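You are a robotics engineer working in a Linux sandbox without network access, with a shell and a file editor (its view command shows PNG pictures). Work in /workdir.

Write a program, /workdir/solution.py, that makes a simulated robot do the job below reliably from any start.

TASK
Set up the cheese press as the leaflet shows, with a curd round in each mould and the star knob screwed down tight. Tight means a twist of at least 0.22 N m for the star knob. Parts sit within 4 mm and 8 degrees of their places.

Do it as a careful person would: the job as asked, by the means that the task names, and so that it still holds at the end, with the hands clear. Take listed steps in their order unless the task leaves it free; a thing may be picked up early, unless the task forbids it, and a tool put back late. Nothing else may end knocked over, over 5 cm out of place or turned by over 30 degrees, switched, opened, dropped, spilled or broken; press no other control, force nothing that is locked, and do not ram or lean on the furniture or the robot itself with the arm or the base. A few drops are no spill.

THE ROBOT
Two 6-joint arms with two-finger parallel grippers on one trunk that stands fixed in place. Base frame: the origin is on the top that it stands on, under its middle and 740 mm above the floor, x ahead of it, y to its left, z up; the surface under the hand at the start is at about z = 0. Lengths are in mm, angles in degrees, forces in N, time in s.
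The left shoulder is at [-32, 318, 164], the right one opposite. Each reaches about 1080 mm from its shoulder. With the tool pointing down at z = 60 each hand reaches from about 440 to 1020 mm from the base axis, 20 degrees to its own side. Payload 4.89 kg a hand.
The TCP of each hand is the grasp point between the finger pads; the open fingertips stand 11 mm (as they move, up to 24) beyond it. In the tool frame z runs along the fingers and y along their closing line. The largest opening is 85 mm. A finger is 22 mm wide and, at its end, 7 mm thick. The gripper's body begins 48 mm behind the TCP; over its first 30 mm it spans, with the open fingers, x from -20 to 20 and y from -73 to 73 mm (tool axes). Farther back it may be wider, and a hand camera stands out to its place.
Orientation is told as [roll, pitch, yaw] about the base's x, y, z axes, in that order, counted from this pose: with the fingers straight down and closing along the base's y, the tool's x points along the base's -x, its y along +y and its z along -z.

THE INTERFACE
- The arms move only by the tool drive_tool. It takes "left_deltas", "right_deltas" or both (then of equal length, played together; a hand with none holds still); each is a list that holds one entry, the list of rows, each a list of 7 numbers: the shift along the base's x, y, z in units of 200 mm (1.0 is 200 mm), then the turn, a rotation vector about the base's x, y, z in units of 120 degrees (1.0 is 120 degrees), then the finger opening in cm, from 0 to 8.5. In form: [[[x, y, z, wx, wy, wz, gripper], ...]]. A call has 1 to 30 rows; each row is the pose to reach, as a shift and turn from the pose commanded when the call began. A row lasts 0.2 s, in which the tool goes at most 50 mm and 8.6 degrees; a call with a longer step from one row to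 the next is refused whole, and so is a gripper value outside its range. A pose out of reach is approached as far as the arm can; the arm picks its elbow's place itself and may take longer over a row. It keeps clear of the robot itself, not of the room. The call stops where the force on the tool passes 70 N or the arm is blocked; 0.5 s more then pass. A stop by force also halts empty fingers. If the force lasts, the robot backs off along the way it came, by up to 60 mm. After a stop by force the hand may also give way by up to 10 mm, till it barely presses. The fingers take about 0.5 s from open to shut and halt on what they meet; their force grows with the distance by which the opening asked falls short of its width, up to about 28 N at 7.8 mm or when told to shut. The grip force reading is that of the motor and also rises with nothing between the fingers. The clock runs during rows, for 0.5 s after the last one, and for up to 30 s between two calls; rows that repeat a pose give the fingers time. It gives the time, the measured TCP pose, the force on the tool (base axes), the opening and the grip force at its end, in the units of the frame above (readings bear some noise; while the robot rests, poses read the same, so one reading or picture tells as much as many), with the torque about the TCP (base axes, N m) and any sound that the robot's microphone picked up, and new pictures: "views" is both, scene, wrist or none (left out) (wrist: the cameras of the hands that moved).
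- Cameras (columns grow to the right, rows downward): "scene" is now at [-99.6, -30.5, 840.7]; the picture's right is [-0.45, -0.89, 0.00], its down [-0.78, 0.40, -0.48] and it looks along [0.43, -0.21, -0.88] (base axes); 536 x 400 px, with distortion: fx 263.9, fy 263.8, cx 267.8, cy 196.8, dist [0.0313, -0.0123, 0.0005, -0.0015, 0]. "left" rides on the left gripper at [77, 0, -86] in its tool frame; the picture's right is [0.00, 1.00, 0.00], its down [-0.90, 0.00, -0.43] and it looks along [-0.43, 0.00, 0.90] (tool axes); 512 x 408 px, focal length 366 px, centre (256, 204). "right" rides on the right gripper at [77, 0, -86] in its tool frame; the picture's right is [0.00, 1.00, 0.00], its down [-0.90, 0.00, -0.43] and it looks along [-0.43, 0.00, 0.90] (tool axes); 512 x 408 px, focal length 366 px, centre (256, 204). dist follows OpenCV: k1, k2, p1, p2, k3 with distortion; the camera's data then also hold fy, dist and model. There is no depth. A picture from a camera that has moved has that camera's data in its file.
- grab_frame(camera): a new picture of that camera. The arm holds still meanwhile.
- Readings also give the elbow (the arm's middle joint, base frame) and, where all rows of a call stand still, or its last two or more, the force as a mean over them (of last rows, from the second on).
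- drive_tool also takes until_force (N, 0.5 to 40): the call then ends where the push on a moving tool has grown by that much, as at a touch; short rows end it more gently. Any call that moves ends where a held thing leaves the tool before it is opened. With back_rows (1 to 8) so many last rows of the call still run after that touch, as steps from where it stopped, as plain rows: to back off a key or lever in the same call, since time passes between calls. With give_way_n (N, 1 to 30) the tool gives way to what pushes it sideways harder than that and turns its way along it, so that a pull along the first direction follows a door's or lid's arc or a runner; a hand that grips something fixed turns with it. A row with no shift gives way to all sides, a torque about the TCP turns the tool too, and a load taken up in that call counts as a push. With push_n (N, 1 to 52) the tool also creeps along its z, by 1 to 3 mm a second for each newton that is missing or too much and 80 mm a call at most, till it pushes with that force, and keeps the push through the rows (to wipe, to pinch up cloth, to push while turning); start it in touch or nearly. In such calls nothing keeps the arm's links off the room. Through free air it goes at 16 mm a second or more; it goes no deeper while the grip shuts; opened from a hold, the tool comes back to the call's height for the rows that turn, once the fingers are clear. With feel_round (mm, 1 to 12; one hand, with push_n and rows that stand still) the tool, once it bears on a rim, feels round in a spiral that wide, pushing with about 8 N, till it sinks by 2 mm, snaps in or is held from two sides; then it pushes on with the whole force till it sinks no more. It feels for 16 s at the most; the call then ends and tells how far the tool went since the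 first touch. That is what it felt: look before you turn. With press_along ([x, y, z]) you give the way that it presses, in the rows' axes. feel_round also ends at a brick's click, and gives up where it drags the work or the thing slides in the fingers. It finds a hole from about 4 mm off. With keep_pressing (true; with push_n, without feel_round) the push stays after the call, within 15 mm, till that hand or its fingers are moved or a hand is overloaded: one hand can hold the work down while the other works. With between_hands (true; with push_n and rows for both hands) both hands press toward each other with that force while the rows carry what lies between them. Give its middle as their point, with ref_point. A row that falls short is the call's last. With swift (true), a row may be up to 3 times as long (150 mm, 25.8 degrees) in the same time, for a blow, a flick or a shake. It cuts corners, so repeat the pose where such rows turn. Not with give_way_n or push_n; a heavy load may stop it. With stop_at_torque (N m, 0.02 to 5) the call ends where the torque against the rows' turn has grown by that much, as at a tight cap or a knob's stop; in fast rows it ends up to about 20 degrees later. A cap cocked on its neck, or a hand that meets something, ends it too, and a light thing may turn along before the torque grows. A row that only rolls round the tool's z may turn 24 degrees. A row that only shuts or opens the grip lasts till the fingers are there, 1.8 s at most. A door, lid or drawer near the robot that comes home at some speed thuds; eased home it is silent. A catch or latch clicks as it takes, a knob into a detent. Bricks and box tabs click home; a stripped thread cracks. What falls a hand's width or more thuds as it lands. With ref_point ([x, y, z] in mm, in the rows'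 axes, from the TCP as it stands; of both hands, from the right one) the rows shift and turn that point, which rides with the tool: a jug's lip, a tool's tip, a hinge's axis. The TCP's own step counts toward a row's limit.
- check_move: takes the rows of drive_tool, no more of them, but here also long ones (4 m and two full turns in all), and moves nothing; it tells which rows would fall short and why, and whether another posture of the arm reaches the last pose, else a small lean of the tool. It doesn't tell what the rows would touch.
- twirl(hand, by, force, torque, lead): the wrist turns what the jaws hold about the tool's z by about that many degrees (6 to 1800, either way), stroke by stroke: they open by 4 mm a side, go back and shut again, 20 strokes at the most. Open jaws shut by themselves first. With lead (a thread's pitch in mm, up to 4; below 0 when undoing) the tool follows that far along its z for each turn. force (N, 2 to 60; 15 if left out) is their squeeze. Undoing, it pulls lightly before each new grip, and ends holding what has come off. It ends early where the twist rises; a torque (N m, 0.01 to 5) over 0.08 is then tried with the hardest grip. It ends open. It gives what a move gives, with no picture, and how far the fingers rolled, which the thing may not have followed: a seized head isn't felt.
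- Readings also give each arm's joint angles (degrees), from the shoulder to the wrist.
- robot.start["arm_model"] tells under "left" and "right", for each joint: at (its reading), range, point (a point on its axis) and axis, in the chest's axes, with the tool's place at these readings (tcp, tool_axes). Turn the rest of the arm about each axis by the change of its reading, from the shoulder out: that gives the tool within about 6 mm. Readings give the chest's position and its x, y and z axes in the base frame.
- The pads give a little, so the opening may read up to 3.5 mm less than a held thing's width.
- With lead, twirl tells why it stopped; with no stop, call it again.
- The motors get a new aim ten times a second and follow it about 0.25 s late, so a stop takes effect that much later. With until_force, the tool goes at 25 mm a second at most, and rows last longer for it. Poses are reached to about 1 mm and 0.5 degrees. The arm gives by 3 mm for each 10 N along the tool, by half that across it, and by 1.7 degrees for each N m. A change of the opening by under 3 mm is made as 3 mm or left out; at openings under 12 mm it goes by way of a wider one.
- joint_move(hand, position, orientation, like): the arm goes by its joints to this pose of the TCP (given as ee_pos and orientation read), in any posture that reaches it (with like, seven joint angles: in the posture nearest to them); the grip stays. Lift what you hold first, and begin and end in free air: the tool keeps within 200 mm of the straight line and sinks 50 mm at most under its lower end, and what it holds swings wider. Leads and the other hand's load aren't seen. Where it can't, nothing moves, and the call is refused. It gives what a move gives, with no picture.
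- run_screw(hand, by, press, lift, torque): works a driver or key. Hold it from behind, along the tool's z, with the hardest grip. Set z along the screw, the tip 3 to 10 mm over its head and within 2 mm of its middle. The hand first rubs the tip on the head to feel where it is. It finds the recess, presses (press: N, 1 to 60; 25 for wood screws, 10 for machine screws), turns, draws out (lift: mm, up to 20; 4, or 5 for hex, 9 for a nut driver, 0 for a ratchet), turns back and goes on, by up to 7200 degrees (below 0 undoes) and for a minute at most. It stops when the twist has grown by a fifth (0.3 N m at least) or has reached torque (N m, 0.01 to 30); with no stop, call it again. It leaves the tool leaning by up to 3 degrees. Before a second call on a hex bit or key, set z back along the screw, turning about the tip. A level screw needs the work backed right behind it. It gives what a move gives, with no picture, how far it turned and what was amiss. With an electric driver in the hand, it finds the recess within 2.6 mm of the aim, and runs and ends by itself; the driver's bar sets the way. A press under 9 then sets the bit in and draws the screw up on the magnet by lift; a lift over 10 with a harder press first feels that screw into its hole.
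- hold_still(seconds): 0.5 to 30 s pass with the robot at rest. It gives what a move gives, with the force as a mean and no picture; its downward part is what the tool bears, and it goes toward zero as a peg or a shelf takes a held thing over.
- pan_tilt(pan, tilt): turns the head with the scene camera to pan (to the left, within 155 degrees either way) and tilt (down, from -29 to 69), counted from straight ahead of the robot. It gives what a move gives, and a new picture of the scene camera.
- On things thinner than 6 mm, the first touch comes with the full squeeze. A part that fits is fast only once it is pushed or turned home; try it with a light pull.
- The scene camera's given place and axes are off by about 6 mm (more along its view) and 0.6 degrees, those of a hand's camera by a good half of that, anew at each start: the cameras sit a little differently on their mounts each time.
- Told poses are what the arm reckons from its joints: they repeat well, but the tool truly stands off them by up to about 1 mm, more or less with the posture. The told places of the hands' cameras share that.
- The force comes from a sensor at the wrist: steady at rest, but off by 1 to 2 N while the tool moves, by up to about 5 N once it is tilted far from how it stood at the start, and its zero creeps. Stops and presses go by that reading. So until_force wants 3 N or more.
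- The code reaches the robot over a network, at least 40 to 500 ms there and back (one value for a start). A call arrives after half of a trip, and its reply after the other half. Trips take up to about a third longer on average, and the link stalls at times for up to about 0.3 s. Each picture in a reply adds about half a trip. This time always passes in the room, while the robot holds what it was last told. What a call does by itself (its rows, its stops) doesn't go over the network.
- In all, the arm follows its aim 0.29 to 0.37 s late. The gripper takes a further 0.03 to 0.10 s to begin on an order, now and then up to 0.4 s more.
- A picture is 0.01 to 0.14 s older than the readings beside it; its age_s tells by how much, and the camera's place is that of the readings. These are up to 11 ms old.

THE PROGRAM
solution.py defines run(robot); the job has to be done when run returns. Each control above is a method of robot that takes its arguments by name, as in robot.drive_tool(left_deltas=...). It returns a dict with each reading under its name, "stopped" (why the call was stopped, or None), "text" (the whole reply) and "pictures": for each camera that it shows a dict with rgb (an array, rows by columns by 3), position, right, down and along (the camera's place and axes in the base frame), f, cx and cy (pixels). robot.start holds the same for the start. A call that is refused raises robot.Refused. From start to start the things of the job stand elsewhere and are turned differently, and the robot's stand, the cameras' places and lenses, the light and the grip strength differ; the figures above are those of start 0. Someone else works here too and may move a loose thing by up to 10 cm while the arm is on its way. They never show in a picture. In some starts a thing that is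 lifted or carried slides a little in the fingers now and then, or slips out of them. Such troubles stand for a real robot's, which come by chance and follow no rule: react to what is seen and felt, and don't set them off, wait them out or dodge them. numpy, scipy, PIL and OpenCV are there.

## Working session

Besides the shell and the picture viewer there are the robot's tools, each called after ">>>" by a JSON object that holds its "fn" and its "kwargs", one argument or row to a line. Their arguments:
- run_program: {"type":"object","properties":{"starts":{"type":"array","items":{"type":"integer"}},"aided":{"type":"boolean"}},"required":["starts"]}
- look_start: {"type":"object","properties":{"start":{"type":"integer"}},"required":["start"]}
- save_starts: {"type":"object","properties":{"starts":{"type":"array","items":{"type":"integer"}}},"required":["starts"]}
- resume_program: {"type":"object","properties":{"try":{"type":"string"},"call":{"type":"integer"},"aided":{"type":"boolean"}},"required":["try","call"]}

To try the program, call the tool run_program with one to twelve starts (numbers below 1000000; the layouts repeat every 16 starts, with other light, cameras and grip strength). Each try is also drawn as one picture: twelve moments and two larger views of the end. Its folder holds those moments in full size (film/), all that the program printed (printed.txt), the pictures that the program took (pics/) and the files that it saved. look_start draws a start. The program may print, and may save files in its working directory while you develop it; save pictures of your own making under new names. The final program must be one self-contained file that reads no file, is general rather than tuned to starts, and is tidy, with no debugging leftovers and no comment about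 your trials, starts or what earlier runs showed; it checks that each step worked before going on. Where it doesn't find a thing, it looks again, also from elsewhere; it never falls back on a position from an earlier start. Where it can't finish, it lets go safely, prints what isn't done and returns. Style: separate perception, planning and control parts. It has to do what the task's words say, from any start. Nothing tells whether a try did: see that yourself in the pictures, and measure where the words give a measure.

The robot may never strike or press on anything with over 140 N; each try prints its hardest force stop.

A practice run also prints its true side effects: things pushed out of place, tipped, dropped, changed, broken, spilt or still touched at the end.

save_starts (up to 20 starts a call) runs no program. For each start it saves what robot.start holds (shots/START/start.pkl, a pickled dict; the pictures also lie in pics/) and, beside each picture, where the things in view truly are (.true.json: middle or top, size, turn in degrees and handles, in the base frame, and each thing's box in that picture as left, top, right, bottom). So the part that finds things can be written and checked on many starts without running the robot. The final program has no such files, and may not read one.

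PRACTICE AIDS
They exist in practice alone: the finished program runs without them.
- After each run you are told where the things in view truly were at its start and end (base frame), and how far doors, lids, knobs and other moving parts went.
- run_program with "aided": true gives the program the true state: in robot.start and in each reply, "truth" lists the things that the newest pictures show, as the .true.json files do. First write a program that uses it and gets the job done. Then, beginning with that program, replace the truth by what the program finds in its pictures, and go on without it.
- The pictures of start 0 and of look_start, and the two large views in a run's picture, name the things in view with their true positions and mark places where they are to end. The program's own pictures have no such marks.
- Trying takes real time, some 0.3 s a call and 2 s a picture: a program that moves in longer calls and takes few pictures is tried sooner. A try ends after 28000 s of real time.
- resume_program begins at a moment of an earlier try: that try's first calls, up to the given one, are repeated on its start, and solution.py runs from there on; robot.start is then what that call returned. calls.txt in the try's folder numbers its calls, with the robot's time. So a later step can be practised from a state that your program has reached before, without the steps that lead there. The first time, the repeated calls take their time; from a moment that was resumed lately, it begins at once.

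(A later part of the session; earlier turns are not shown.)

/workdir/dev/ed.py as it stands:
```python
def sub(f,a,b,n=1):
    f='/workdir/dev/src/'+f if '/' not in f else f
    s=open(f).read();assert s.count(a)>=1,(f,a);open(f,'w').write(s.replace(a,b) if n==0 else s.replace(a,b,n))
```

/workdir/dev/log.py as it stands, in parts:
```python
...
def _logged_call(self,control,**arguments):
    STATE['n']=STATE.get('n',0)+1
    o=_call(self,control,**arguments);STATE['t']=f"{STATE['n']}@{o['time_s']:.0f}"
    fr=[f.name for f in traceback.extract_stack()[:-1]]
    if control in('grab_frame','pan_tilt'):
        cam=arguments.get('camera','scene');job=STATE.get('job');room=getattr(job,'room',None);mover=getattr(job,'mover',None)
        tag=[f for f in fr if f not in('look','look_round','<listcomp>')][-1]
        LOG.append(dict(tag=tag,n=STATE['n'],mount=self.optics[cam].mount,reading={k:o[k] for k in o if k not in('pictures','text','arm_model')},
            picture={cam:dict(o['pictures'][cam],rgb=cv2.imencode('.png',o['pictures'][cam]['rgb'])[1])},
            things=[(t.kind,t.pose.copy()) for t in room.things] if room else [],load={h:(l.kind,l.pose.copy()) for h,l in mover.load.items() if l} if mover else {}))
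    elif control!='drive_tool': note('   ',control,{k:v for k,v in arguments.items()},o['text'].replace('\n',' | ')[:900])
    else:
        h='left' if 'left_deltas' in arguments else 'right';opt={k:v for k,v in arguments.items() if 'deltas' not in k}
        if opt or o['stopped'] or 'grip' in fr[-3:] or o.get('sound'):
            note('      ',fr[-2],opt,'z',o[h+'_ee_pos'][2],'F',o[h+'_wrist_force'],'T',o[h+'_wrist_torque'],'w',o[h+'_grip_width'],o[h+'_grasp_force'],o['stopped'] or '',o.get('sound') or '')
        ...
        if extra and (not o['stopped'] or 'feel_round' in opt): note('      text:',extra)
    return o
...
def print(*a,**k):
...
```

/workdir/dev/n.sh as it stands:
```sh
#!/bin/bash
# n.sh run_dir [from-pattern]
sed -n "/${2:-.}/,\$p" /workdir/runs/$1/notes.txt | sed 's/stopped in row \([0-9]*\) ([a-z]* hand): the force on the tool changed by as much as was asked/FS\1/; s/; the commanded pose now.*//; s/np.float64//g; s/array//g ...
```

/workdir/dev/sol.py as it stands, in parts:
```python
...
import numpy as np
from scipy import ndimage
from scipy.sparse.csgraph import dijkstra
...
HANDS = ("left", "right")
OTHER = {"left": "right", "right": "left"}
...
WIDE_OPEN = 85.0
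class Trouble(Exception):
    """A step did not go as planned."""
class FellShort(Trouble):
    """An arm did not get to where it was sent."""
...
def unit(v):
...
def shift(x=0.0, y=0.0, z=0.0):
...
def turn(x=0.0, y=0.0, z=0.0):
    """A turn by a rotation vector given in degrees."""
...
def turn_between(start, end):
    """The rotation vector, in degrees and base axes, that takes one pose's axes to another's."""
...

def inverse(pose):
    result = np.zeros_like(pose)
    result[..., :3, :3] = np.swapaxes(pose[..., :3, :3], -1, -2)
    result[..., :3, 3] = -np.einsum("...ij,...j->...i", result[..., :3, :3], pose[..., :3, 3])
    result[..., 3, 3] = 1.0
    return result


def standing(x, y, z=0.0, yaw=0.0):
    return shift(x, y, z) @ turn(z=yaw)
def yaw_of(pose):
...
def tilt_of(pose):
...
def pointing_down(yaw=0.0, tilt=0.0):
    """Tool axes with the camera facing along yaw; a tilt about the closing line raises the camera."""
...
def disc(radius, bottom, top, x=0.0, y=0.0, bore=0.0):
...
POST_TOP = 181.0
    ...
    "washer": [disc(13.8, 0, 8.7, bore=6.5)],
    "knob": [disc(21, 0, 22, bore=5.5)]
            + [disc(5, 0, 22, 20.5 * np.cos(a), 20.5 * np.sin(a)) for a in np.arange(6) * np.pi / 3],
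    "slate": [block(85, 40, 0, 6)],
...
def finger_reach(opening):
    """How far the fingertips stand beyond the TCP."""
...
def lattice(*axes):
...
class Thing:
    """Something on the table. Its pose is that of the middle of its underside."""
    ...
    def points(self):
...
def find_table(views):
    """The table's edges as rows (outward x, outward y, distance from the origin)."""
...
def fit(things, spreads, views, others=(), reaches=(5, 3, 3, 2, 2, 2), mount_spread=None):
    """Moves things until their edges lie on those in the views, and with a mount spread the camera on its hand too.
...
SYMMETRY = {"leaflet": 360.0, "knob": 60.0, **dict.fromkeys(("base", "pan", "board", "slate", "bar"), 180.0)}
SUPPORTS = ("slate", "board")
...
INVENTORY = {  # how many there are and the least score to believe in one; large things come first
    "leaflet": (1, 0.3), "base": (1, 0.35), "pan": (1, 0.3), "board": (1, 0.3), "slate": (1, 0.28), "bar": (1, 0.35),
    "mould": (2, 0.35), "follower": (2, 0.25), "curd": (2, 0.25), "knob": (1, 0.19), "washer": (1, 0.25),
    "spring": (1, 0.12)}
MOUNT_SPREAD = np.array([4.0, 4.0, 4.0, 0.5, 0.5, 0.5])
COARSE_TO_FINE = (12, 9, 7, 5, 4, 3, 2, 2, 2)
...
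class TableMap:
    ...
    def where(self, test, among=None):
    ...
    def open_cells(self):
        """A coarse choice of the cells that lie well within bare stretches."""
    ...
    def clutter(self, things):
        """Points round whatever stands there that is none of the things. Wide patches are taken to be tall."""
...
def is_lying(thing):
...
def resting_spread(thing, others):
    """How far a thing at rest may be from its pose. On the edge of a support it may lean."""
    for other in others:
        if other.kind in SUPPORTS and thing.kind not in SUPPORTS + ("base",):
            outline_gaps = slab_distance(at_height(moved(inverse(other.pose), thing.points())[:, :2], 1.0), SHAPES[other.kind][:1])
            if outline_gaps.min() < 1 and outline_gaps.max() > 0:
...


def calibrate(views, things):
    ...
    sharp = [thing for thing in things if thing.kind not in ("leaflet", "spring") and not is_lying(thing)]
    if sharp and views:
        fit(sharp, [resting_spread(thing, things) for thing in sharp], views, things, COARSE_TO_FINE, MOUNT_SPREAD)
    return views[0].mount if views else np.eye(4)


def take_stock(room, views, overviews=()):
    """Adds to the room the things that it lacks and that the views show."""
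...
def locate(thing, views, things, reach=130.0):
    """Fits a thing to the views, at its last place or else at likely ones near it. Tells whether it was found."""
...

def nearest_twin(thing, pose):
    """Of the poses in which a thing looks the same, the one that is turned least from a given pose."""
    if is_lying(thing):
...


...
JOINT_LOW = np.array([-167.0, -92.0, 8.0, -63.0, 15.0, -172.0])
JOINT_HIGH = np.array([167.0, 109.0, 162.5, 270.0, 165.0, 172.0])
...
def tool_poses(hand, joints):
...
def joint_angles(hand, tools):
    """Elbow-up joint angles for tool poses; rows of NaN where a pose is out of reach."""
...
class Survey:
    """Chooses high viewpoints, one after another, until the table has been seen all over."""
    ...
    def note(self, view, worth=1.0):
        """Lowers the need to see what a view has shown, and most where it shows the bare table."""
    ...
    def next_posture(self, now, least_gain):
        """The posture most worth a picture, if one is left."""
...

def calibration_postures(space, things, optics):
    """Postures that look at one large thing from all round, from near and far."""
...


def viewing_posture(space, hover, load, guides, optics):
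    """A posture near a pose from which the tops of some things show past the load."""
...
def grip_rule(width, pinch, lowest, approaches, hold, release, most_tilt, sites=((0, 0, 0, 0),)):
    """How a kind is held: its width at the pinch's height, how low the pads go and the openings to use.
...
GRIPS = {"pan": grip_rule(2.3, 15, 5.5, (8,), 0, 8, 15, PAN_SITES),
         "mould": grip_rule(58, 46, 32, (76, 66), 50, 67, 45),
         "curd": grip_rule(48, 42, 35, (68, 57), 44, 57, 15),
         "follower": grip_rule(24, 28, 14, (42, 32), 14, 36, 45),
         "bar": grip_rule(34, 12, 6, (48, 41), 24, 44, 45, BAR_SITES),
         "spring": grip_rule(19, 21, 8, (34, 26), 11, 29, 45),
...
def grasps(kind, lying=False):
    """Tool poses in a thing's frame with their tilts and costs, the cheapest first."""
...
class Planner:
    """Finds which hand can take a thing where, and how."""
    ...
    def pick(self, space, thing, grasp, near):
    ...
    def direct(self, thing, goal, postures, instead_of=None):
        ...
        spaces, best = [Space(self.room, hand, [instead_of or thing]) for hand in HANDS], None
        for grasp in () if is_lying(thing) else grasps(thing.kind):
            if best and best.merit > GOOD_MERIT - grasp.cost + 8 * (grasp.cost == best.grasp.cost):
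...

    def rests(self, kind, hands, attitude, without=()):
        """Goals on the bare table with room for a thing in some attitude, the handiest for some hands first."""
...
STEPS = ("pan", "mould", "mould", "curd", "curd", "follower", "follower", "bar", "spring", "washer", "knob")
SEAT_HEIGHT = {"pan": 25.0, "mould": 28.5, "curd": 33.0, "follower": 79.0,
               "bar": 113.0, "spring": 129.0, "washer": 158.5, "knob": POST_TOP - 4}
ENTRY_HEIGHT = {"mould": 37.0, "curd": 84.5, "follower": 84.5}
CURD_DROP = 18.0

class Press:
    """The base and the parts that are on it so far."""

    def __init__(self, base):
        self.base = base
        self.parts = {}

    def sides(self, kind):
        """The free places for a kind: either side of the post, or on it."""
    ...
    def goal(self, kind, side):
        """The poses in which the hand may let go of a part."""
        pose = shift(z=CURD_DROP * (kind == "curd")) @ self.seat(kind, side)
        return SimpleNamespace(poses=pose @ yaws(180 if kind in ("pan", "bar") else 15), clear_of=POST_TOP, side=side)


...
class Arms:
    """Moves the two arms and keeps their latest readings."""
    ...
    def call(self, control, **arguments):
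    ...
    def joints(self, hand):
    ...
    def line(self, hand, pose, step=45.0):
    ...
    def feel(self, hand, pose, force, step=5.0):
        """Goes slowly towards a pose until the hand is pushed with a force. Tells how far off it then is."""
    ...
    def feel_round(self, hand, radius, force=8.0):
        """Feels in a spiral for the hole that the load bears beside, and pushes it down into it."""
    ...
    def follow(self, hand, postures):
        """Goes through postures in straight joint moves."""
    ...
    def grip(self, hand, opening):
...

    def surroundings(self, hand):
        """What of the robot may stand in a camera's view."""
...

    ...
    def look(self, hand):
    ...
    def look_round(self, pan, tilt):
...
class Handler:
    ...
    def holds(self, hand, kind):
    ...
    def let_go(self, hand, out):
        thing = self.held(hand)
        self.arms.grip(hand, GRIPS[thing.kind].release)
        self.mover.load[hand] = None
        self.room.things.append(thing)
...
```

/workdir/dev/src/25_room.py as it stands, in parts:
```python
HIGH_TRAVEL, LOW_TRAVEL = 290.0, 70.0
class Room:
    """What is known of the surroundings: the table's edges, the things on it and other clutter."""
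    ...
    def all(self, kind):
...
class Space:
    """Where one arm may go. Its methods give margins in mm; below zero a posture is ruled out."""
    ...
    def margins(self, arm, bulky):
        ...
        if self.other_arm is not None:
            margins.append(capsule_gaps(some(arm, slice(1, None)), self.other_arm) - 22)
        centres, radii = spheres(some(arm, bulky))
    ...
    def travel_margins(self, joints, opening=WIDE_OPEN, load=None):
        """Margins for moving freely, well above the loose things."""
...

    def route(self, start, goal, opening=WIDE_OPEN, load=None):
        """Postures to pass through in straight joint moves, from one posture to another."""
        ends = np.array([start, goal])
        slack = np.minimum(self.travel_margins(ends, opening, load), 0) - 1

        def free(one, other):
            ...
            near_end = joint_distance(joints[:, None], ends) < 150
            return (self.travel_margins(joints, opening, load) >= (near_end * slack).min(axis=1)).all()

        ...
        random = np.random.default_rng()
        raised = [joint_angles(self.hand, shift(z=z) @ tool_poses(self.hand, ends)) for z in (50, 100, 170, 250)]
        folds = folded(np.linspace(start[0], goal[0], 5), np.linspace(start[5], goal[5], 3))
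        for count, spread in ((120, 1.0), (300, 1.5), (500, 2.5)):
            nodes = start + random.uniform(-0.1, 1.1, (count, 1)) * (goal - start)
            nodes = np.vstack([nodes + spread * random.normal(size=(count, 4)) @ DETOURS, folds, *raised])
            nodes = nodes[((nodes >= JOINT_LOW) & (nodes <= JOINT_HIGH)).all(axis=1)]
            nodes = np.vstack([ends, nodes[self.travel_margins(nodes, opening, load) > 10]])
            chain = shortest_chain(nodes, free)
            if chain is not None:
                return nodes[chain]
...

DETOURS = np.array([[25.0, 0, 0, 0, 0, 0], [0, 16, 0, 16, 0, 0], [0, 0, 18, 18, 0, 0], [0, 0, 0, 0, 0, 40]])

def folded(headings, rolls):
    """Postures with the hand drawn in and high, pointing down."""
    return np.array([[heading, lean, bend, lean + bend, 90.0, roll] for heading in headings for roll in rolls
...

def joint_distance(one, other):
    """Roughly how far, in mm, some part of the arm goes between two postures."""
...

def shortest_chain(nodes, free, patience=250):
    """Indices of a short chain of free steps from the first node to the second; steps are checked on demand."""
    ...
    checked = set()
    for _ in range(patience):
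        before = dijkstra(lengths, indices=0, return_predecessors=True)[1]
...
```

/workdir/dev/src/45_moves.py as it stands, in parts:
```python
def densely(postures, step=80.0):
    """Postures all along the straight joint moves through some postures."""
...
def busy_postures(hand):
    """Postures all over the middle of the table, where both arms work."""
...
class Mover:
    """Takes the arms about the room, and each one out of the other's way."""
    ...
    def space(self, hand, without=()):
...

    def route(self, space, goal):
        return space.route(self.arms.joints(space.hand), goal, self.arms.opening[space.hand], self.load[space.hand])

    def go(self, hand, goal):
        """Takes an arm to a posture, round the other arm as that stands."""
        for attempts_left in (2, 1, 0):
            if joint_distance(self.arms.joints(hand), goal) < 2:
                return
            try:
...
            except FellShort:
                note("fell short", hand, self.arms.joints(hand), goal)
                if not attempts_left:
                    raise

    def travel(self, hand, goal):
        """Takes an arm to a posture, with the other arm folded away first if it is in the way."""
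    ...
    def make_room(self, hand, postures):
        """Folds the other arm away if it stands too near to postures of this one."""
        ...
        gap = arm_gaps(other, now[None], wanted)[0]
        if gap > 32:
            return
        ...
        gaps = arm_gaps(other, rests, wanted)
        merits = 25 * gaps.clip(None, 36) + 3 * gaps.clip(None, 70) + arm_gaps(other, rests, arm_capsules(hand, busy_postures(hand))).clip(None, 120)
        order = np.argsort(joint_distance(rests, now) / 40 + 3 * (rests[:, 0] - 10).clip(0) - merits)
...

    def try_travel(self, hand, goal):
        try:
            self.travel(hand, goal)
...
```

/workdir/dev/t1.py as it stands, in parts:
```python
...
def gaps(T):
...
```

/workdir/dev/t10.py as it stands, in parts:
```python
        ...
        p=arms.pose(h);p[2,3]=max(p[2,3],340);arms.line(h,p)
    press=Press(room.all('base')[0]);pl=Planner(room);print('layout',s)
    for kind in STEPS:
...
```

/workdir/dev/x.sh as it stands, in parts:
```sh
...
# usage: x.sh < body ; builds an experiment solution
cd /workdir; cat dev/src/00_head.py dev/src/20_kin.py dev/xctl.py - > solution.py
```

```bash
cd /workdir/dev
python3 - <<'E'
from ed import sub
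sub('00_head.py','''def inverse(pose):
    result = np.zeros_like(pose)
    result[..., :3, :3] = np.swapaxes(pose[..., :3, :3], -1, -2)
    result[..., :3, 3] = -np.einsum("...ij,...j->...i", result[..., :3, :3], pose[..., :3, 3])
    result[..., 3, 3] = 1.0
    return result


''','')
sub('00_head.py','from scipy import ndimage','from numpy.linalg import inv as inverse\nfrom scipy import ndimage')
sub('05_shapes.py','''    "knob": [disc(21, 0, 22, bore=5.5)]
            + [disc(5, 0, 22, 20.5''','''    "knob": [disc(21, 8, 22, bore=5.5), disc(11, 0, 8, bore=5.5)]
            + [disc(5, 8, 22, 20.5''')
sub('16_stock.py','''    """How far a thing at rest may be from its pose. On the edge of a support it may lean."""
''','''    """How far a thing at rest may be from its pose. On the edge of a support it may lean."""
    if is_lying(thing):
        return np.array([0.4, 4.0, 4.0, 6.0, 0.05, 0.01])
''')
sub('16_stock.py','''    if sharp and views:
        fit(sharp, [resting_spread(thing, things) for thing in sharp], views, things, COARSE_TO_FINE, MOUNT_SPREAD)
    return views[0].mount if views else np.eye(4)
''','''    if sharp:
        fit(sharp, [resting_spread(thing, things) for thing in sharp], views, things, COARSE_TO_FINE, MOUNT_SPREAD)
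    return views[0].mount
''')
s=open('src/16_stock.py').read()
s+='''

def upright_spread(kind, aside, along, lean):
    """How far a thing may be off: across its axis, along it, and in its lean and its turn."""
    return np.array([aside, aside, along, lean, lean, 2.0 * (kind in SYMMETRY) + 0.01])


def place_in_hand(load, view):
    """Fits a held thing to its hand's view. Gives the share of its edges found, and its pose in tool axes.

    It is taken to have slid only where that fits clearly better.
    """
    squashed = view.tool @ np.diag([1, (view.opening + 0.5) / 48 if load.kind == "curd" else 1, 1, 1])

    def fitted(guess, along, lean, handicap):
        thing = Thing(load.kind, squashed @ guess)
        share = fit([thing], [upright_spread(load.kind, 2.0, along, lean)], [view], (), COARSE_TO_FINE)[0]
        return share - handicap, inverse(squashed) @ thing.pose

    results = [fitted(load.pose, 0.1, 0.1, 0.0), fitted(load.pose, 2.5, 3.0, 0.1)]
    if max(share for share, _ in results) < 0.55:
        pinch = shift(z=finger_reach(view.opening) - 6)
        results += [fitted(pinch @ turn(y=swing) @ inverse(pinch) @ load.pose @ shift(z=-sunk), 2.5, 3.0, 0.15)
                    for sunk, swing in lattice([0, 5, 10], [0, -8, 8, -18, 18])[1:]]
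    share, pose = max(results, key=lambda result: result[0])
    note("held", [round(float(r[0]), 2) for r in results[:2]], len(results), round(share, 2), (pose - load.pose)[:3, 3], turn_between(load.pose, pose), view.opening)
    return share, pose
'''
open('src/16_stock.py','w').write(s)

sub('25_room.py','self.other_arm) - 22)','self.other_arm) - 32)')
sub('25_room.py','''    def route(self, start, goal, opening=WIDE_OPEN, load=None):
        """Postures to pass through in straight joint moves, from one posture to another."""
        ends = np.array([start, goal])
        slack = np.minimum(self.travel_margins(ends, opening, load), 0) - 1
''','''    def route(self, start, goal, opening=WIDE_OPEN, load=None, caution=0.0):
        """Postures to pass through in straight joint moves, from one posture to another, with a margin to spare."""
        ends = np.array([start, goal])
        slack = np.minimum(self.travel_margins(ends, opening, load) - caution, 0) - 1
''')
sub('25_room.py','>= (near_end * slack).min(axis=1)).all()','>= caution + (near_end * slack).min(axis=1)).all()')
sub('25_room.py','''        raised = [joint_angles(self.hand, shift(z=z) @ tool_poses(self.hand, ends)) for z in (50, 100, 170, 250)]
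        folds = folded(np.linspace(start[0], goal[0], 5), np.linspace(start[5], goal[5], 3))
        for count, spread in ((120, 1.0), (300, 1.5), (500, 2.5)):
            nodes = start + random.uniform(-0.1, 1.1, (count, 1)) * (goal - start)
            nodes = np.vstack([nodes + spread * random.normal(size=(count, 4)) @ DETOURS, folds, *raised])
            nodes = nodes[((nodes >= JOINT_LOW) & (nodes <= JOINT_HIGH)).all(axis=1)]
            nodes = np.vstack([ends, nodes[self.travel_margins(nodes, opening, load) > 10]])
            chain = shortest_chain(nodes, free)
''','''        raised = [joint_angles(self.hand, shift(z=z) @ tool_poses(self.hand, ends)) for z in (50, 100, 170, 250)]
        for count, spread, headings in ((80, 1.0, 0), (0, 0.0, 2), (0, 0.0, 5), (150, 1.5, 3), (400, 2.5, 5)):
            nodes = start + random.uniform(-0.1, 1.1, (count, 1)) * (goal - start)
            folds = folded(np.linspace(start[0], goal[0], headings), np.linspace(start[5], goal[5], min(headings, 3)))
            nodes = np.vstack([nodes + spread * random.normal(size=(count, 4)) @ DETOURS, folds, *raised])
            nodes = nodes[((nodes >= JOINT_LOW) & (nodes <= JOINT_HIGH)).all(axis=1)]
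            nodes = np.vstack([ends, nodes[self.travel_margins(nodes, opening, load) > caution + 4]])
            chain = shortest_chain(nodes, free, patience=100 + 60 * headings)
''')
sub('25_room.py','patience=250):','patience):')
sub('25_room.py','''    return np.array([[heading, lean, bend, lean + bend, 90.0, roll] for heading in headings for roll in rolls
                     for lean, bend in ((0.0, 90.0), (-12.0, 100.0), (-22.0, 62.0), (-24.0, 90.0), (-35.0, 115.0), (-5.0, 40.0))])''',
'''    return np.reshape([[heading, lean, bend, lean + bend, 90.0, roll]
                       for heading in headings for roll in rolls for lean, bend in FOLDS], (-1, 6))''')
sub('25_room.py','DETOURS = ','FOLDS = ((0, 90), (-12, 100), (-22, 62), (-24, 90), (-35, 115), (-5, 40))\nDETOURS = ')

sub('30_grasp.py','grip_rule(48, 42, 35, (68, 57), 44, 57, 15)','grip_rule(48, 42, 35, (68, 57), 41, 57, 15)')
sub('30_grasp.py','for grasp in () if is_lying(thing) else grasps(thing.kind):','for grasp in grasps(thing.kind, is_lying(thing)):')
sub('32_press.py','''{"pan": 25.0, "mould": 28.5, "curd": 33.0, "follower": 79.0,
               "bar": 113.0, "spring": 129.0, "washer": 158.5, "knob": POST_TOP - 4}''','''{"pan": 25.0, "mould": 29.0, "curd": 32.5, "follower": 78.5,
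               "bar": 112.5, "spring": 128.5, "washer": 158.5, "knob": 167.0}''')
sub('32_press.py','''{"mould": 37.0, "curd": 84.5, "follower": 84.5}
CURD_DROP = 18.0''','''{"mould": 37.0, "curd": 85.0, "follower": 85.0}
RELEASE_ABOVE_SEAT = {"curd": 19.0, "knob": 8.0}''')
sub('32_press.py','''        pose = shift(z=CURD_DROP * (kind == "curd")) @ self.seat(kind, side)
''','''        pose = shift(z=RELEASE_ABOVE_SEAT.get(kind, 0.0)) @ self.seat(kind, side)
''')
sub('45_moves.py','''    def route(self, space, goal):
        return space.route(self.arms.joints(space.hand), goal, self.arms.opening[space.hand], self.load[space.hand])
''','''    def route(self, space, goal, caution=0.0):
        hand = space.hand
        return space.route(self.arms.joints(hand), goal, self.arms.opening[hand], self.load[hand], caution)
''')
sub('45_moves.py','''        for attempts_left in (2, 1, 0):
            if joint_distance(self.arms.joints(hand), goal) < 2:
                return
            try:
                return self.arms.follow(hand, self.route(self.space(hand), goal))
            except FellShort:
                note("fell short", hand, self.arms.joints(hand), goal)
                if not attempts_left:
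                    raise
''','''        for caution in (0.0, 12.0, 24.0):
            if joint_distance(self.arms.joints(hand), goal) < 2:
                return
            try:
                return self.arms.follow(hand, self.route(self.space(hand), goal, caution))
            except FellShort:
                note("fell short", hand, self.arms.joints(hand), self.arms.joints(OTHER[hand]), goal)
        raise FellShort(f"the {hand} arm did not get through")
''')
sub('45_moves.py','if gap > 32:','if gap > 40:')
sub('45_moves.py','25 * gaps.clip(None, 36) + 3 * gaps.clip(None, 70)','25 * gaps.clip(None, 44) + 3 * gaps.clip(None, 80)')
s=open('src/45_moves.py').read();s=s[:s.index('\n    def try_travel')];open('src/45_moves.py','w').write(s)
E
cat > src/50_scout.py <<'E'
class Scout:
    """Looks the table over with the cameras and fills the room with what it finds."""

    def __init__(self, arms, mover):
        self.arms, self.mover, self.room = arms, mover, mover.room

    def view_from(self, hand, posture):
        """A list of the view from a posture; it is empty if the arm cannot get there."""
        try:
            self.mover.go(hand, posture)
        except Trouble as trouble:
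            print(f"A viewpoint was left out: {trouble}.")
            return []
        return [self.arms.look(hand)]

    def tour(self, hand, survey, least_gain):
        """One hand's pictures from high up."""
        views = []
        self.mover.make_room(hand, busy_postures(hand))
        survey.prepare(hand, self.arms.joints(OTHER[hand]))
        while (posture := survey.next_posture(self.arms.joints(hand), least_gain)) is not None:
            for view in self.view_from(hand, posture):
                survey.note(view)
                views.append(view)
        return views

    def lacking(self):
        return [kind for kind, (count, _) in INVENTORY.items()
                if kind not in SUPPORTS and len(self.room.all(kind)) < count]

    def survey(self, overviews):
        """Looks, and looks again from elsewhere, until nothing is lacking. Then maps the rest of the table."""
        survey, views = Survey(self.room, self.arms.optics), {hand: [] for hand in HANDS}
        for view in overviews:
            survey.note(view, worth=0.0)
        for least_gain in (7.0, 1.2, 0.4):
            for hand in HANDS:
                views[hand] += self.tour(hand, survey, least_gain)
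            table = take_stock(self.room, views["left"] + views["right"], overviews)
            for hand in filter(views.get, HANDS):
                self.arms.optics[hand].mount = calibrate(views[hand], self.room.things)
            if not self.lacking():
                break
            survey.need = np.maximum(survey.need, 0.03)
        self.room.clutter, self.room.bare_cells = table.clutter(self.room.things), table.open_cells()
        if self.room.all("leaflet"):
            self.room.travel_height = LOW_TRAVEL

    def calibrate(self, hand):
        """Finds exactly where a hand's camera sits, from views all round a large thing."""
        postures = calibration_postures(Space(self.room, hand), self.room.things)
        if len(postures) > 2:
            self.mover.make_room(hand, densely(np.vstack([self.arms.joints(hand), postures])))
            order = -1 if self.arms.joints(hand)[5] > 0 else 1
            views = [view for posture in postures[::order] for view in self.view_from(hand, posture)]
            if len(views) > 2:
                self.arms.optics[hand].mount = calibrate(views, self.room.things)

    def find(self, place, first_hand):
        """Looks for what is lacking, first near a place and then all over the table."""
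        survey, views = Survey(self.room, self.arms.optics), []
        distances = np.linalg.norm((survey.cells - place)[:, :2], axis=1)
        for radius in (150.0, 400.0, np.inf):
            survey.need = np.where(distances < radius, np.maximum(survey.need * bool(views), 0.3), 0.0)
            for hand in (first_hand, OTHER[first_hand]):
                more = self.tour(hand, survey, 1.5)
                views += more
                if more:
                    take_stock(self.room, views)
                    note("find", radius, hand, len(views), self.lacking())
                if not self.lacking():
                    return
E
cat > src/55_handle.py <<'E'
class Handler:
    """Takes things, keeps an eye on them in the fingers and sets them down."""

    def __init__(self, arms, mover, planner):
        self.arms, self.mover, self.room, self.planner = arms, mover, mover.room, planner
        self.way_back = dict.fromkeys(HANDS)
        self.last_loss = None

    def held(self, hand):
        load = self.mover.load[hand]
        return Thing(load.kind, self.arms.pose(hand) @ load.pose)

    def go_in(self, hand, hover):
        """Goes to where a straight way down begins, and keeps that pose to come back to."""
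        self.arms.line(hand, hover)
        self.way_back[hand] = hover

    def come_out(self, hand):
        """Goes back along the straight way, if the hand is on one."""
        if self.way_back[hand] is not None:
            self.arms.line(hand, self.way_back[hand], 18.0)
            self.way_back[hand] = None

    def forget(self, hand, thing):
        """Notes that a thing has to be looked for."""
        self.last_loss = thing.middle, hand
        if thing in self.room.things:
            self.room.things.remove(thing)

    def take(self, plan):
        """Grips a thing. Tells if it did, rather than finding that the plan no longer fits."""
        arms, hand, thing = self.arms, plan.hand, plan.thing
        self.mover.make_room(hand, np.vstack([plan.pick.joints, plan.place.joints]))
        arms.opening[hand] = plan.pick.opening
        self.mover.travel(hand, plan.pick.joints[-1])
        grasp, planned = inverse(thing.pose) @ plan.pick.end, thing.points()
        if not locate(thing, [arms.look(hand)], self.room.things):
            self.forget(hand, thing)
            raise Trouble(f"the {thing.kind} is not where it was seen")
        change = np.linalg.norm(thing.points() - planned, axis=1).max()
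        note("hover", thing.kind, round(change, 1), thing.pose[:3, 3], round(tilt_of(thing.pose), 1))
        if change > np.clip(plan.pick.gap - 1.5, 2.0, 6.0):
            return False
        self.go_in(hand, shift(*plan.pick.out) @ thing.pose @ grasp)
        if arms.feel(hand, thing.pose @ grasp, 5.0) > 2.0:
            raise Trouble(f"the hand was stopped on its way to the {thing.kind}")
        if not is_still_there(thing, arms.look(hand), self.room.things):
            raise Trouble(f"the {thing.kind} is not between the fingers")
        in_hand = inverse(arms.pose(hand)) @ thing.pose @ grasp @ inverse(plan.grasp.pose)
        arms.grip(hand, GRIPS[thing.kind].hold)
        if not self.width_fits(hand, thing.kind):
            width = arms.width(hand)
            arms.grip(hand, plan.pick.opening)
            raise Trouble(f"the fingers closed to {width:.0f} mm on the {thing.kind}")
        self.room.things.remove(thing)
        self.mover.load[hand] = Thing(thing.kind, shift(y=(inverse(plan.grasp.pose) - in_hand)[1, 3]) @ in_hand)
        return True

    def width_fits(self, hand, kind):
        rule = GRIPS[kind]
        return (rule.hold - 3.5 if kind == "curd" else max(1.2, rule.width - 4.5)) < self.arms.width(hand) < rule.width + 3

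    def check_load(self, hand):
        """Measures how the load sits in the fingers, and gives the view. A load that is gone is forgotten."""
        load, view = self.mover.load[hand], self.arms.look(hand)
        share, pose = place_in_hand(load, view)
        if share < 0.25 or not self.width_fits(hand, load.kind):
            self.forget(hand, self.held(hand))
            self.mover.load[hand] = None
            raise Trouble(f"the {load.kind} has slipped out of the fingers")
        load.pose = pose
        return view

    def way_to(self, hand, goal):
        """The straight way down to a goal for the load as it sits now, or None."""
        return self.planner.place(Space(self.room, hand), self.mover.load[hand], goal, self.arms.joints(hand))

    def let_go(self, hand):
        """Opens the fingers and gives the thing that was held."""
        thing = self.held(hand)
        self.arms.grip(hand, GRIPS[thing.kind].release)
        self.mover.load[hand] = None
        return thing

    def set_down(self, hand, goals):
        """Sets the load down at the first of some goals on the table that it can be taken to."""
        arms, load = self.arms, self.mover.load[hand]
        way = next(filter(None, (self.way_to(hand, goal) for goal in goals)), None)
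        if way is None:
            raise Trouble(f"there is no room to set the {load.kind} down")
        pose = way.end @ load.pose
        self.mover.travel(hand, way.joints[-1])
        self.check_load(hand)
        end = pose @ inverse(load.pose)
        self.go_in(hand, shift(*way.out) @ end)
        if arms.feel(hand, shift(*10 * unit(way.out)) @ end, 4.0) > 2.0:
            raise Trouble(f"something is in the way of the {load.kind}")
        arms.feel(hand, shift(z=-2.0) @ end, 3.0, 1.5)
        self.room.things.append(Thing(self.let_go(hand).kind, pose))
        self.come_out(hand)


TIGHT = 0.35
THREAD_LEAD = 1.5


class Fitter:
    """Puts held parts into the press."""

    def __init__(self, arms, handler, press):
        self.arms, self.handler, self.press = arms, handler, press
        self.mover, self.room = handler.mover, handler.room

    def find_guides(self, hand, guides, view):
        """Measures where the things are that the load has to fit."""
        others, before = self.room.things + [self.handler.held(hand)], [guide.pose for guide in guides]
        shares = fit(guides, [upright_spread(guide.kind, 3.0, 0.5, 0.05) for guide in guides], [view], others, COARSE_TO_FINE)
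        note("guides", np.round(shares, 2), [(guide.pose - pose)[:3, 3] for guide, pose in zip(guides, before)])
        for guide, share, pose in zip(guides, shares, before):
            guide.pose = guide.pose if share > 0.4 else pose
        if shares[0] <= 0.4:
            raise Trouble(f"the {guides[0].kind} is not as it was")

    def insert(self, hand, side):
        """Lowers the load onto its seat and lets go."""
        arms, handler, press, load = self.arms, self.handler, self.press, self.mover.load[hand]
        kind, guides = load.kind, press.guides(load.kind, side)
        way = handler.way_to(hand, press.goal(kind, side))
        if way is None or kind == "knob" and way.end[2, 2] > -0.995:
            raise Trouble(f"the {kind} sits badly in the fingers")
        twin = turn(z=yaw_of(inverse(press.seat(kind, side)) @ way.end @ load.pose))
        self.mover.make_room(hand, way.joints)
        self.mover.travel(hand, viewing_posture(self.mover.space(hand), shift(*way.out) @ way.end, load, guides, arms.optics[hand]))
        self.find_guides(hand, guides, handler.check_load(hand))
        seat = press.seat(kind, side) @ twin
        entry, depth = ENTRY_HEIGHT.get(kind, POST_TOP) - SEAT_HEIGHT[kind], RELEASE_ABOVE_SEAT.get(kind, 0.0)

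        def above(height):
            return shift(z=height) @ seat @ inverse(load.pose)

        handler.go_in(hand, above(depth + way.out[2]))
        if arms.feel(hand, above(entry + 10), 5.0) > 2.0:
            raise Trouble(f"something is in the way of the {kind}")
        handler.check_load(hand)
        arms.line(hand, above(entry + 5))
        self.lower(hand, seat, max(entry - 9, depth), 1.5)
        if entry - 9 > depth + 10:
            self.lower(hand, seat, depth + 10, 5.0)
        self.lower(hand, seat, depth, 1.5, overshoot=0.0 if kind == "curd" else 2.0)
        if kind == "knob":
            self.tighten(hand)
        handler.let_go(hand)
        handler.come_out(hand)

    def lower(self, hand, seat, height, step, overshoot=0.0):
        """Lowers the load straight down to a height above its seat, feeling round where it catches."""
        def still_to_go():
            return self.handler.held(hand).pose[2, 3] - seat[2, 3] - height

        kind = self.mover.load[hand].kind
        for attempts_left in (2, 1, 0):
            if still_to_go() + overshoot > 0.5:
                self.arms.feel(hand, shift(z=-still_to_go() - overshoot) @ self.arms.pose(hand), 3.0 + step, step)
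            note("lowered", height, round(still_to_go(), 1))
            if still_to_go() < (5.0 if kind in ("pan", "curd") else 3.0):
                return
            if kind == "curd" or not attempts_left:
                raise Trouble(f"the {kind} does not go in")
            self.arms.feel_round(hand, 4.0)

    def tighten(self, hand):
        """Screws the knob down until the twist has twice risen to what is tight."""
        arms, post, stops = self.arms, self.press.base.pose[:2, 3], 0
        for angle in (360, *[1800] * 8):
            stopped = arms.twirl(hand, angle, TIGHT, THREAD_LEAD)
            stops = stops + 1 if stopped and "torque asked" in stopped else 0
            if stops == 2:
                return
            pose = arms.pose(hand)
            arms.line(hand, shift(*post, pose[2, 3]) @ pointing_down(yaw_of(pose) + 180))
        raise Trouble("the knob does not get tight")

    def confirm(self, hand, kind, side):
        """Looks whether a part sits in its place, and enters it there if so."""
        seat, view = self.press.seat(kind, side), self.arms.look(hand)
        parts = [Thing(kind, seat @ turn(z=yaw)) for yaw in (range(0, 60, 10) if kind == "knob" else (0,))]
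        shares = [fit([part], [upright_spread(kind, 2.0, 0.7, 0.5)], [view], self.room.things, COARSE_TO_FINE[2:])[0] for part in parts]
        part = parts[np.argmax(shares)]
        note("placed", round(max(shares), 2), (part.pose - seat)[:3, 3], turn_between(seat, part.pose))
        if max(shares) < 0.4 or np.linalg.norm((part.pose - seat)[:3, 3]) > 4.5:
            return False
        part.pose = standing(*part.pose[:2, 3], seat[2, 3], yaw_of(part.pose))
        self.room.things.append(part)
        self.press.parts[kind, side] = part
        return True
E
cat > src/60_job.py <<'E'
# =============================================================================
# THE JOB
# =============================================================================

class Job:
    """Sets up the press, step by step."""

    def __init__(self, robot):
        self.arms = Arms(robot)

    def prepare(self):
        """Finds the table and everything on it, and where the hands' cameras sit."""
        overviews = [self.arms.view("scene")]
        for hand in HANDS:
            pose = self.arms.pose(hand)
            self.arms.line(hand, shift(z=max(0.0, 340 - pose[2, 3])) @ pose)
        overviews += [self.arms.look_round(pan, 55) for pan in (-60, 55)]
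        self.equip(Room(find_table(overviews)))
        self.scout.survey(overviews)
        if not self.room.all("base"):
            raise Trouble("the press base was not found")
        for hand in HANDS[::-1]:
            self.scout.calibrate(hand)
        self.press.base = self.room.all("base")[0]

    def equip(self, room):
        self.room, self.press = room, Press()
        self.mover, self.planner = Mover(self.arms, room), Planner(room)
        self.scout, self.handler = Scout(self.arms, self.mover), Handler(self.arms, self.mover, self.planner)
        self.fitter = Fitter(self.arms, self.handler, self.press)

    def loose(self, kind):
        return [thing for thing in self.room.all(kind) if thing not in self.press.parts.values()]

    def plan(self, kind):
        """The best plan to take a part of some kind to the press, or else to a handier place."""
        if self.handler.last_loss or not self.loose(kind):
            place, hand = self.handler.last_loss or (self.press.base.middle, "left")
            self.handler.last_loss = None
            self.scout.find(place, hand)
        if not self.loose(kind):
            raise Trouble(f"the {kind} was not found")
        postures = {hand: self.arms.joints(hand) for hand in HANDS}
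        tasks = [(thing, self.press.goal(kind, side)) for thing in self.loose(kind) for side in self.press.sides(kind)]
        for way in (self.planner.direct, self.planner.staged):
            plans = [plan for thing, goal in tasks if (plan := way(thing, goal, postures))]
            if plans:
                return max(plans, key=lambda plan: plan.merit)
        raise Trouble(f"no hand can take the {kind}")

    def deliver(self, plan):
        """Takes a gripped part to its goal. Tells whether it then sits in the press."""
        hand, kind, side = plan.hand, plan.thing.kind, plan.goal.side
        for _ in range(3):
            try:
                self.handler.come_out(hand)
                self.handler.check_load(hand)
                if side is None:
                    self.handler.set_down(hand, [plan.goal])
                    return False
                self.fitter.insert(hand, side)
            except Trouble as trouble:
                print(f"Trying again: {trouble}.")
            if not self.mover.load[hand]:
                break
        self.free(hand)
        if side is not None and self.fitter.confirm(hand, kind, side):
            self.handler.last_loss = None
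            return True
        if len(self.room.all(kind)) < STEPS.count(kind) and not self.handler.last_loss:
            self.handler.last_loss = self.arms.pose(hand)[:3, 3], hand
        return False

    def free(self, hand):
        """Gets a hand out into free air, and sets down on the table whatever it holds."""
        self.handler.come_out(hand)
        load = self.mover.load[hand]
        if load:
            self.handler.set_down(hand, self.planner.rests(load.kind, [hand], np.eye(4)))

    def step(self, kind):
        for _ in range(10):
            try:
                for hand in HANDS:
                    self.free(hand)
                plan = self.plan(kind)
                note("plan", kind, plan.hand, plan.grasp.tilt, plan.goal.side, round(plan.pick.gap), round(plan.merit))
                if self.handler.take(plan) and self.deliver(plan):
                    return
            except Trouble as trouble:
                print(f"Trying again: {trouble}.")
        raise Trouble(f"the {kind} could not be fitted")

    def do(self):
        self.prepare()
        for kind in STEPS[len(self.press.parts):]:
            self.step(kind)


def run(robot):
    try:
        Job(robot).do()
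        print("Done.")
    except Trouble as trouble:
        print(f"Not done: {trouble}.")
E
python3 - <<'E'
from ed import sub
sub('32_press.py','''    def __init__(self, base):
        self.base = base
''','''    def __init__(self):
        self.base = None
''')
sub('27_survey.py','def calibration_postures(space, things, optics):','def calibration_postures(space, things):')
sub('16_stock.py','''def nearest_twin(''','''def is_still_there(thing, view, things):
    """Whether a close view shows a thing at its pose."""
    probe, others = Thing(thing.kind, thing.pose), [other for other in things if other is not thing]
    share = fit([probe], [resting_spread(probe, others)], [view], others, (8, 6, 4, 3, 3, 3))[0]
    note("down", round(share, 2), (probe.middle - thing.middle))
    return share > 0.35 and np.linalg.norm(probe.middle - thing.middle) < 3


def nearest_twin(''')
sub('40_control.py','''    def surroundings(''','''    def twirl(self, hand, angle, torque, lead):
        """Turns what is between the fingers, and ends with them open. Tells why it stopped early, if it did."""
        stopped = self.call("twirl", hand=hand, by=angle, force=25, torque=torque, lead=lead)["stopped"]
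        self.opening[hand] = self.width(hand)
        return stopped

    def surroundings(''')
sub('55_handle.py','''        self.arms.grip(hand, GRIPS[thing.kind].release)
''','''        self.arms.grip(hand, max(GRIPS[thing.kind].release, self.arms.opening[hand]))
''')
s=open('log.py').read()
s=s.replace("elif control!='drive_tool': note('   ',control,{k:v for k,v in arguments.items()},o['text'].replace('\\n',' | ')[:900])",
 "elif control!='drive_tool': h=arguments.get('hand','right');note('   ',control,arguments,o[h+'_ee_pos'],o[h+'_orientation'],[l for l in o['text'].split('\\n') if l and not l.startswith(('time_s','left_','right_','chest','head','truth'))])")
open('log.py','w').write(s)
for f in('t9.py','t10.py'):
    s=open(f).read().replace("press=Press(room.all('base')[0])","press=Press();press.base=room.all('base')[0]");open(f,'w').write(s)
E
python3 build.py log.py; python3 build.py -o sol.py; export OMP_NUM_THREADS=1 OPENBLAS_NUM_THREADS=1; python3 t9.py 3 14 10 0;  python3 t10.py 4
```

```text
3 3s pan:Lc0[10;7;49] mou:L[30;9;68] mou:L[30;9;65] cur:R[30;20;71] cur:R[30;20;64] fol:L[30;19;72] fol:R[30;16;67] bar:L-15c33[27;12;28] spr:R-45[3;5;7] was:R[13;9;66] kno:R[30;18;70]
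14 4s pan:Lc0[30;7;58] mou:L[30;9;63] mou:R[30;9;60] cur:R[30;20;62] cur:L-15[7;12;40] fol:L[30;20;72] fol:R[30;20;71] bar:Lc0[30;8;64] spr:R-45[6;5;17] was:L[13;9;64] kno:R[30;18;67]
10 4s pan:Rc0[30;7;56] mou:L[30;9;67] mou:L[30;9;64] cur:R[30;20;71] cur:L[9;20;63] fol:L[20;20;73] fol:R[30;20;62] bar:Lc0[18;8;66] spr:L-30[11;5;31] was:R[21;9;64] kno:L[23;18;64]
0 4s pan:Lc0[30;7;52] mou:L[20;9;66] mou:L[30;9;63] cur:R[30;20;69] cur:R[12;20;65] fol:L[30;16;73] fol:R[30;20;70] bar:Lc0[30;8;63] spr:L[22;5;58] was:R[13;9;49] kno:R15[2;30;8]>L[30;18;73]
layout 4
    rest right [-112.   -5.   40.   35.   90.  -75.] 19
    rest right [-160.   -5.   40.   35.   90.  -75.] 25
    rest left [  0.  -5.  40.  35.  90. -28.] -84
  robot time 81 cpu 4
```

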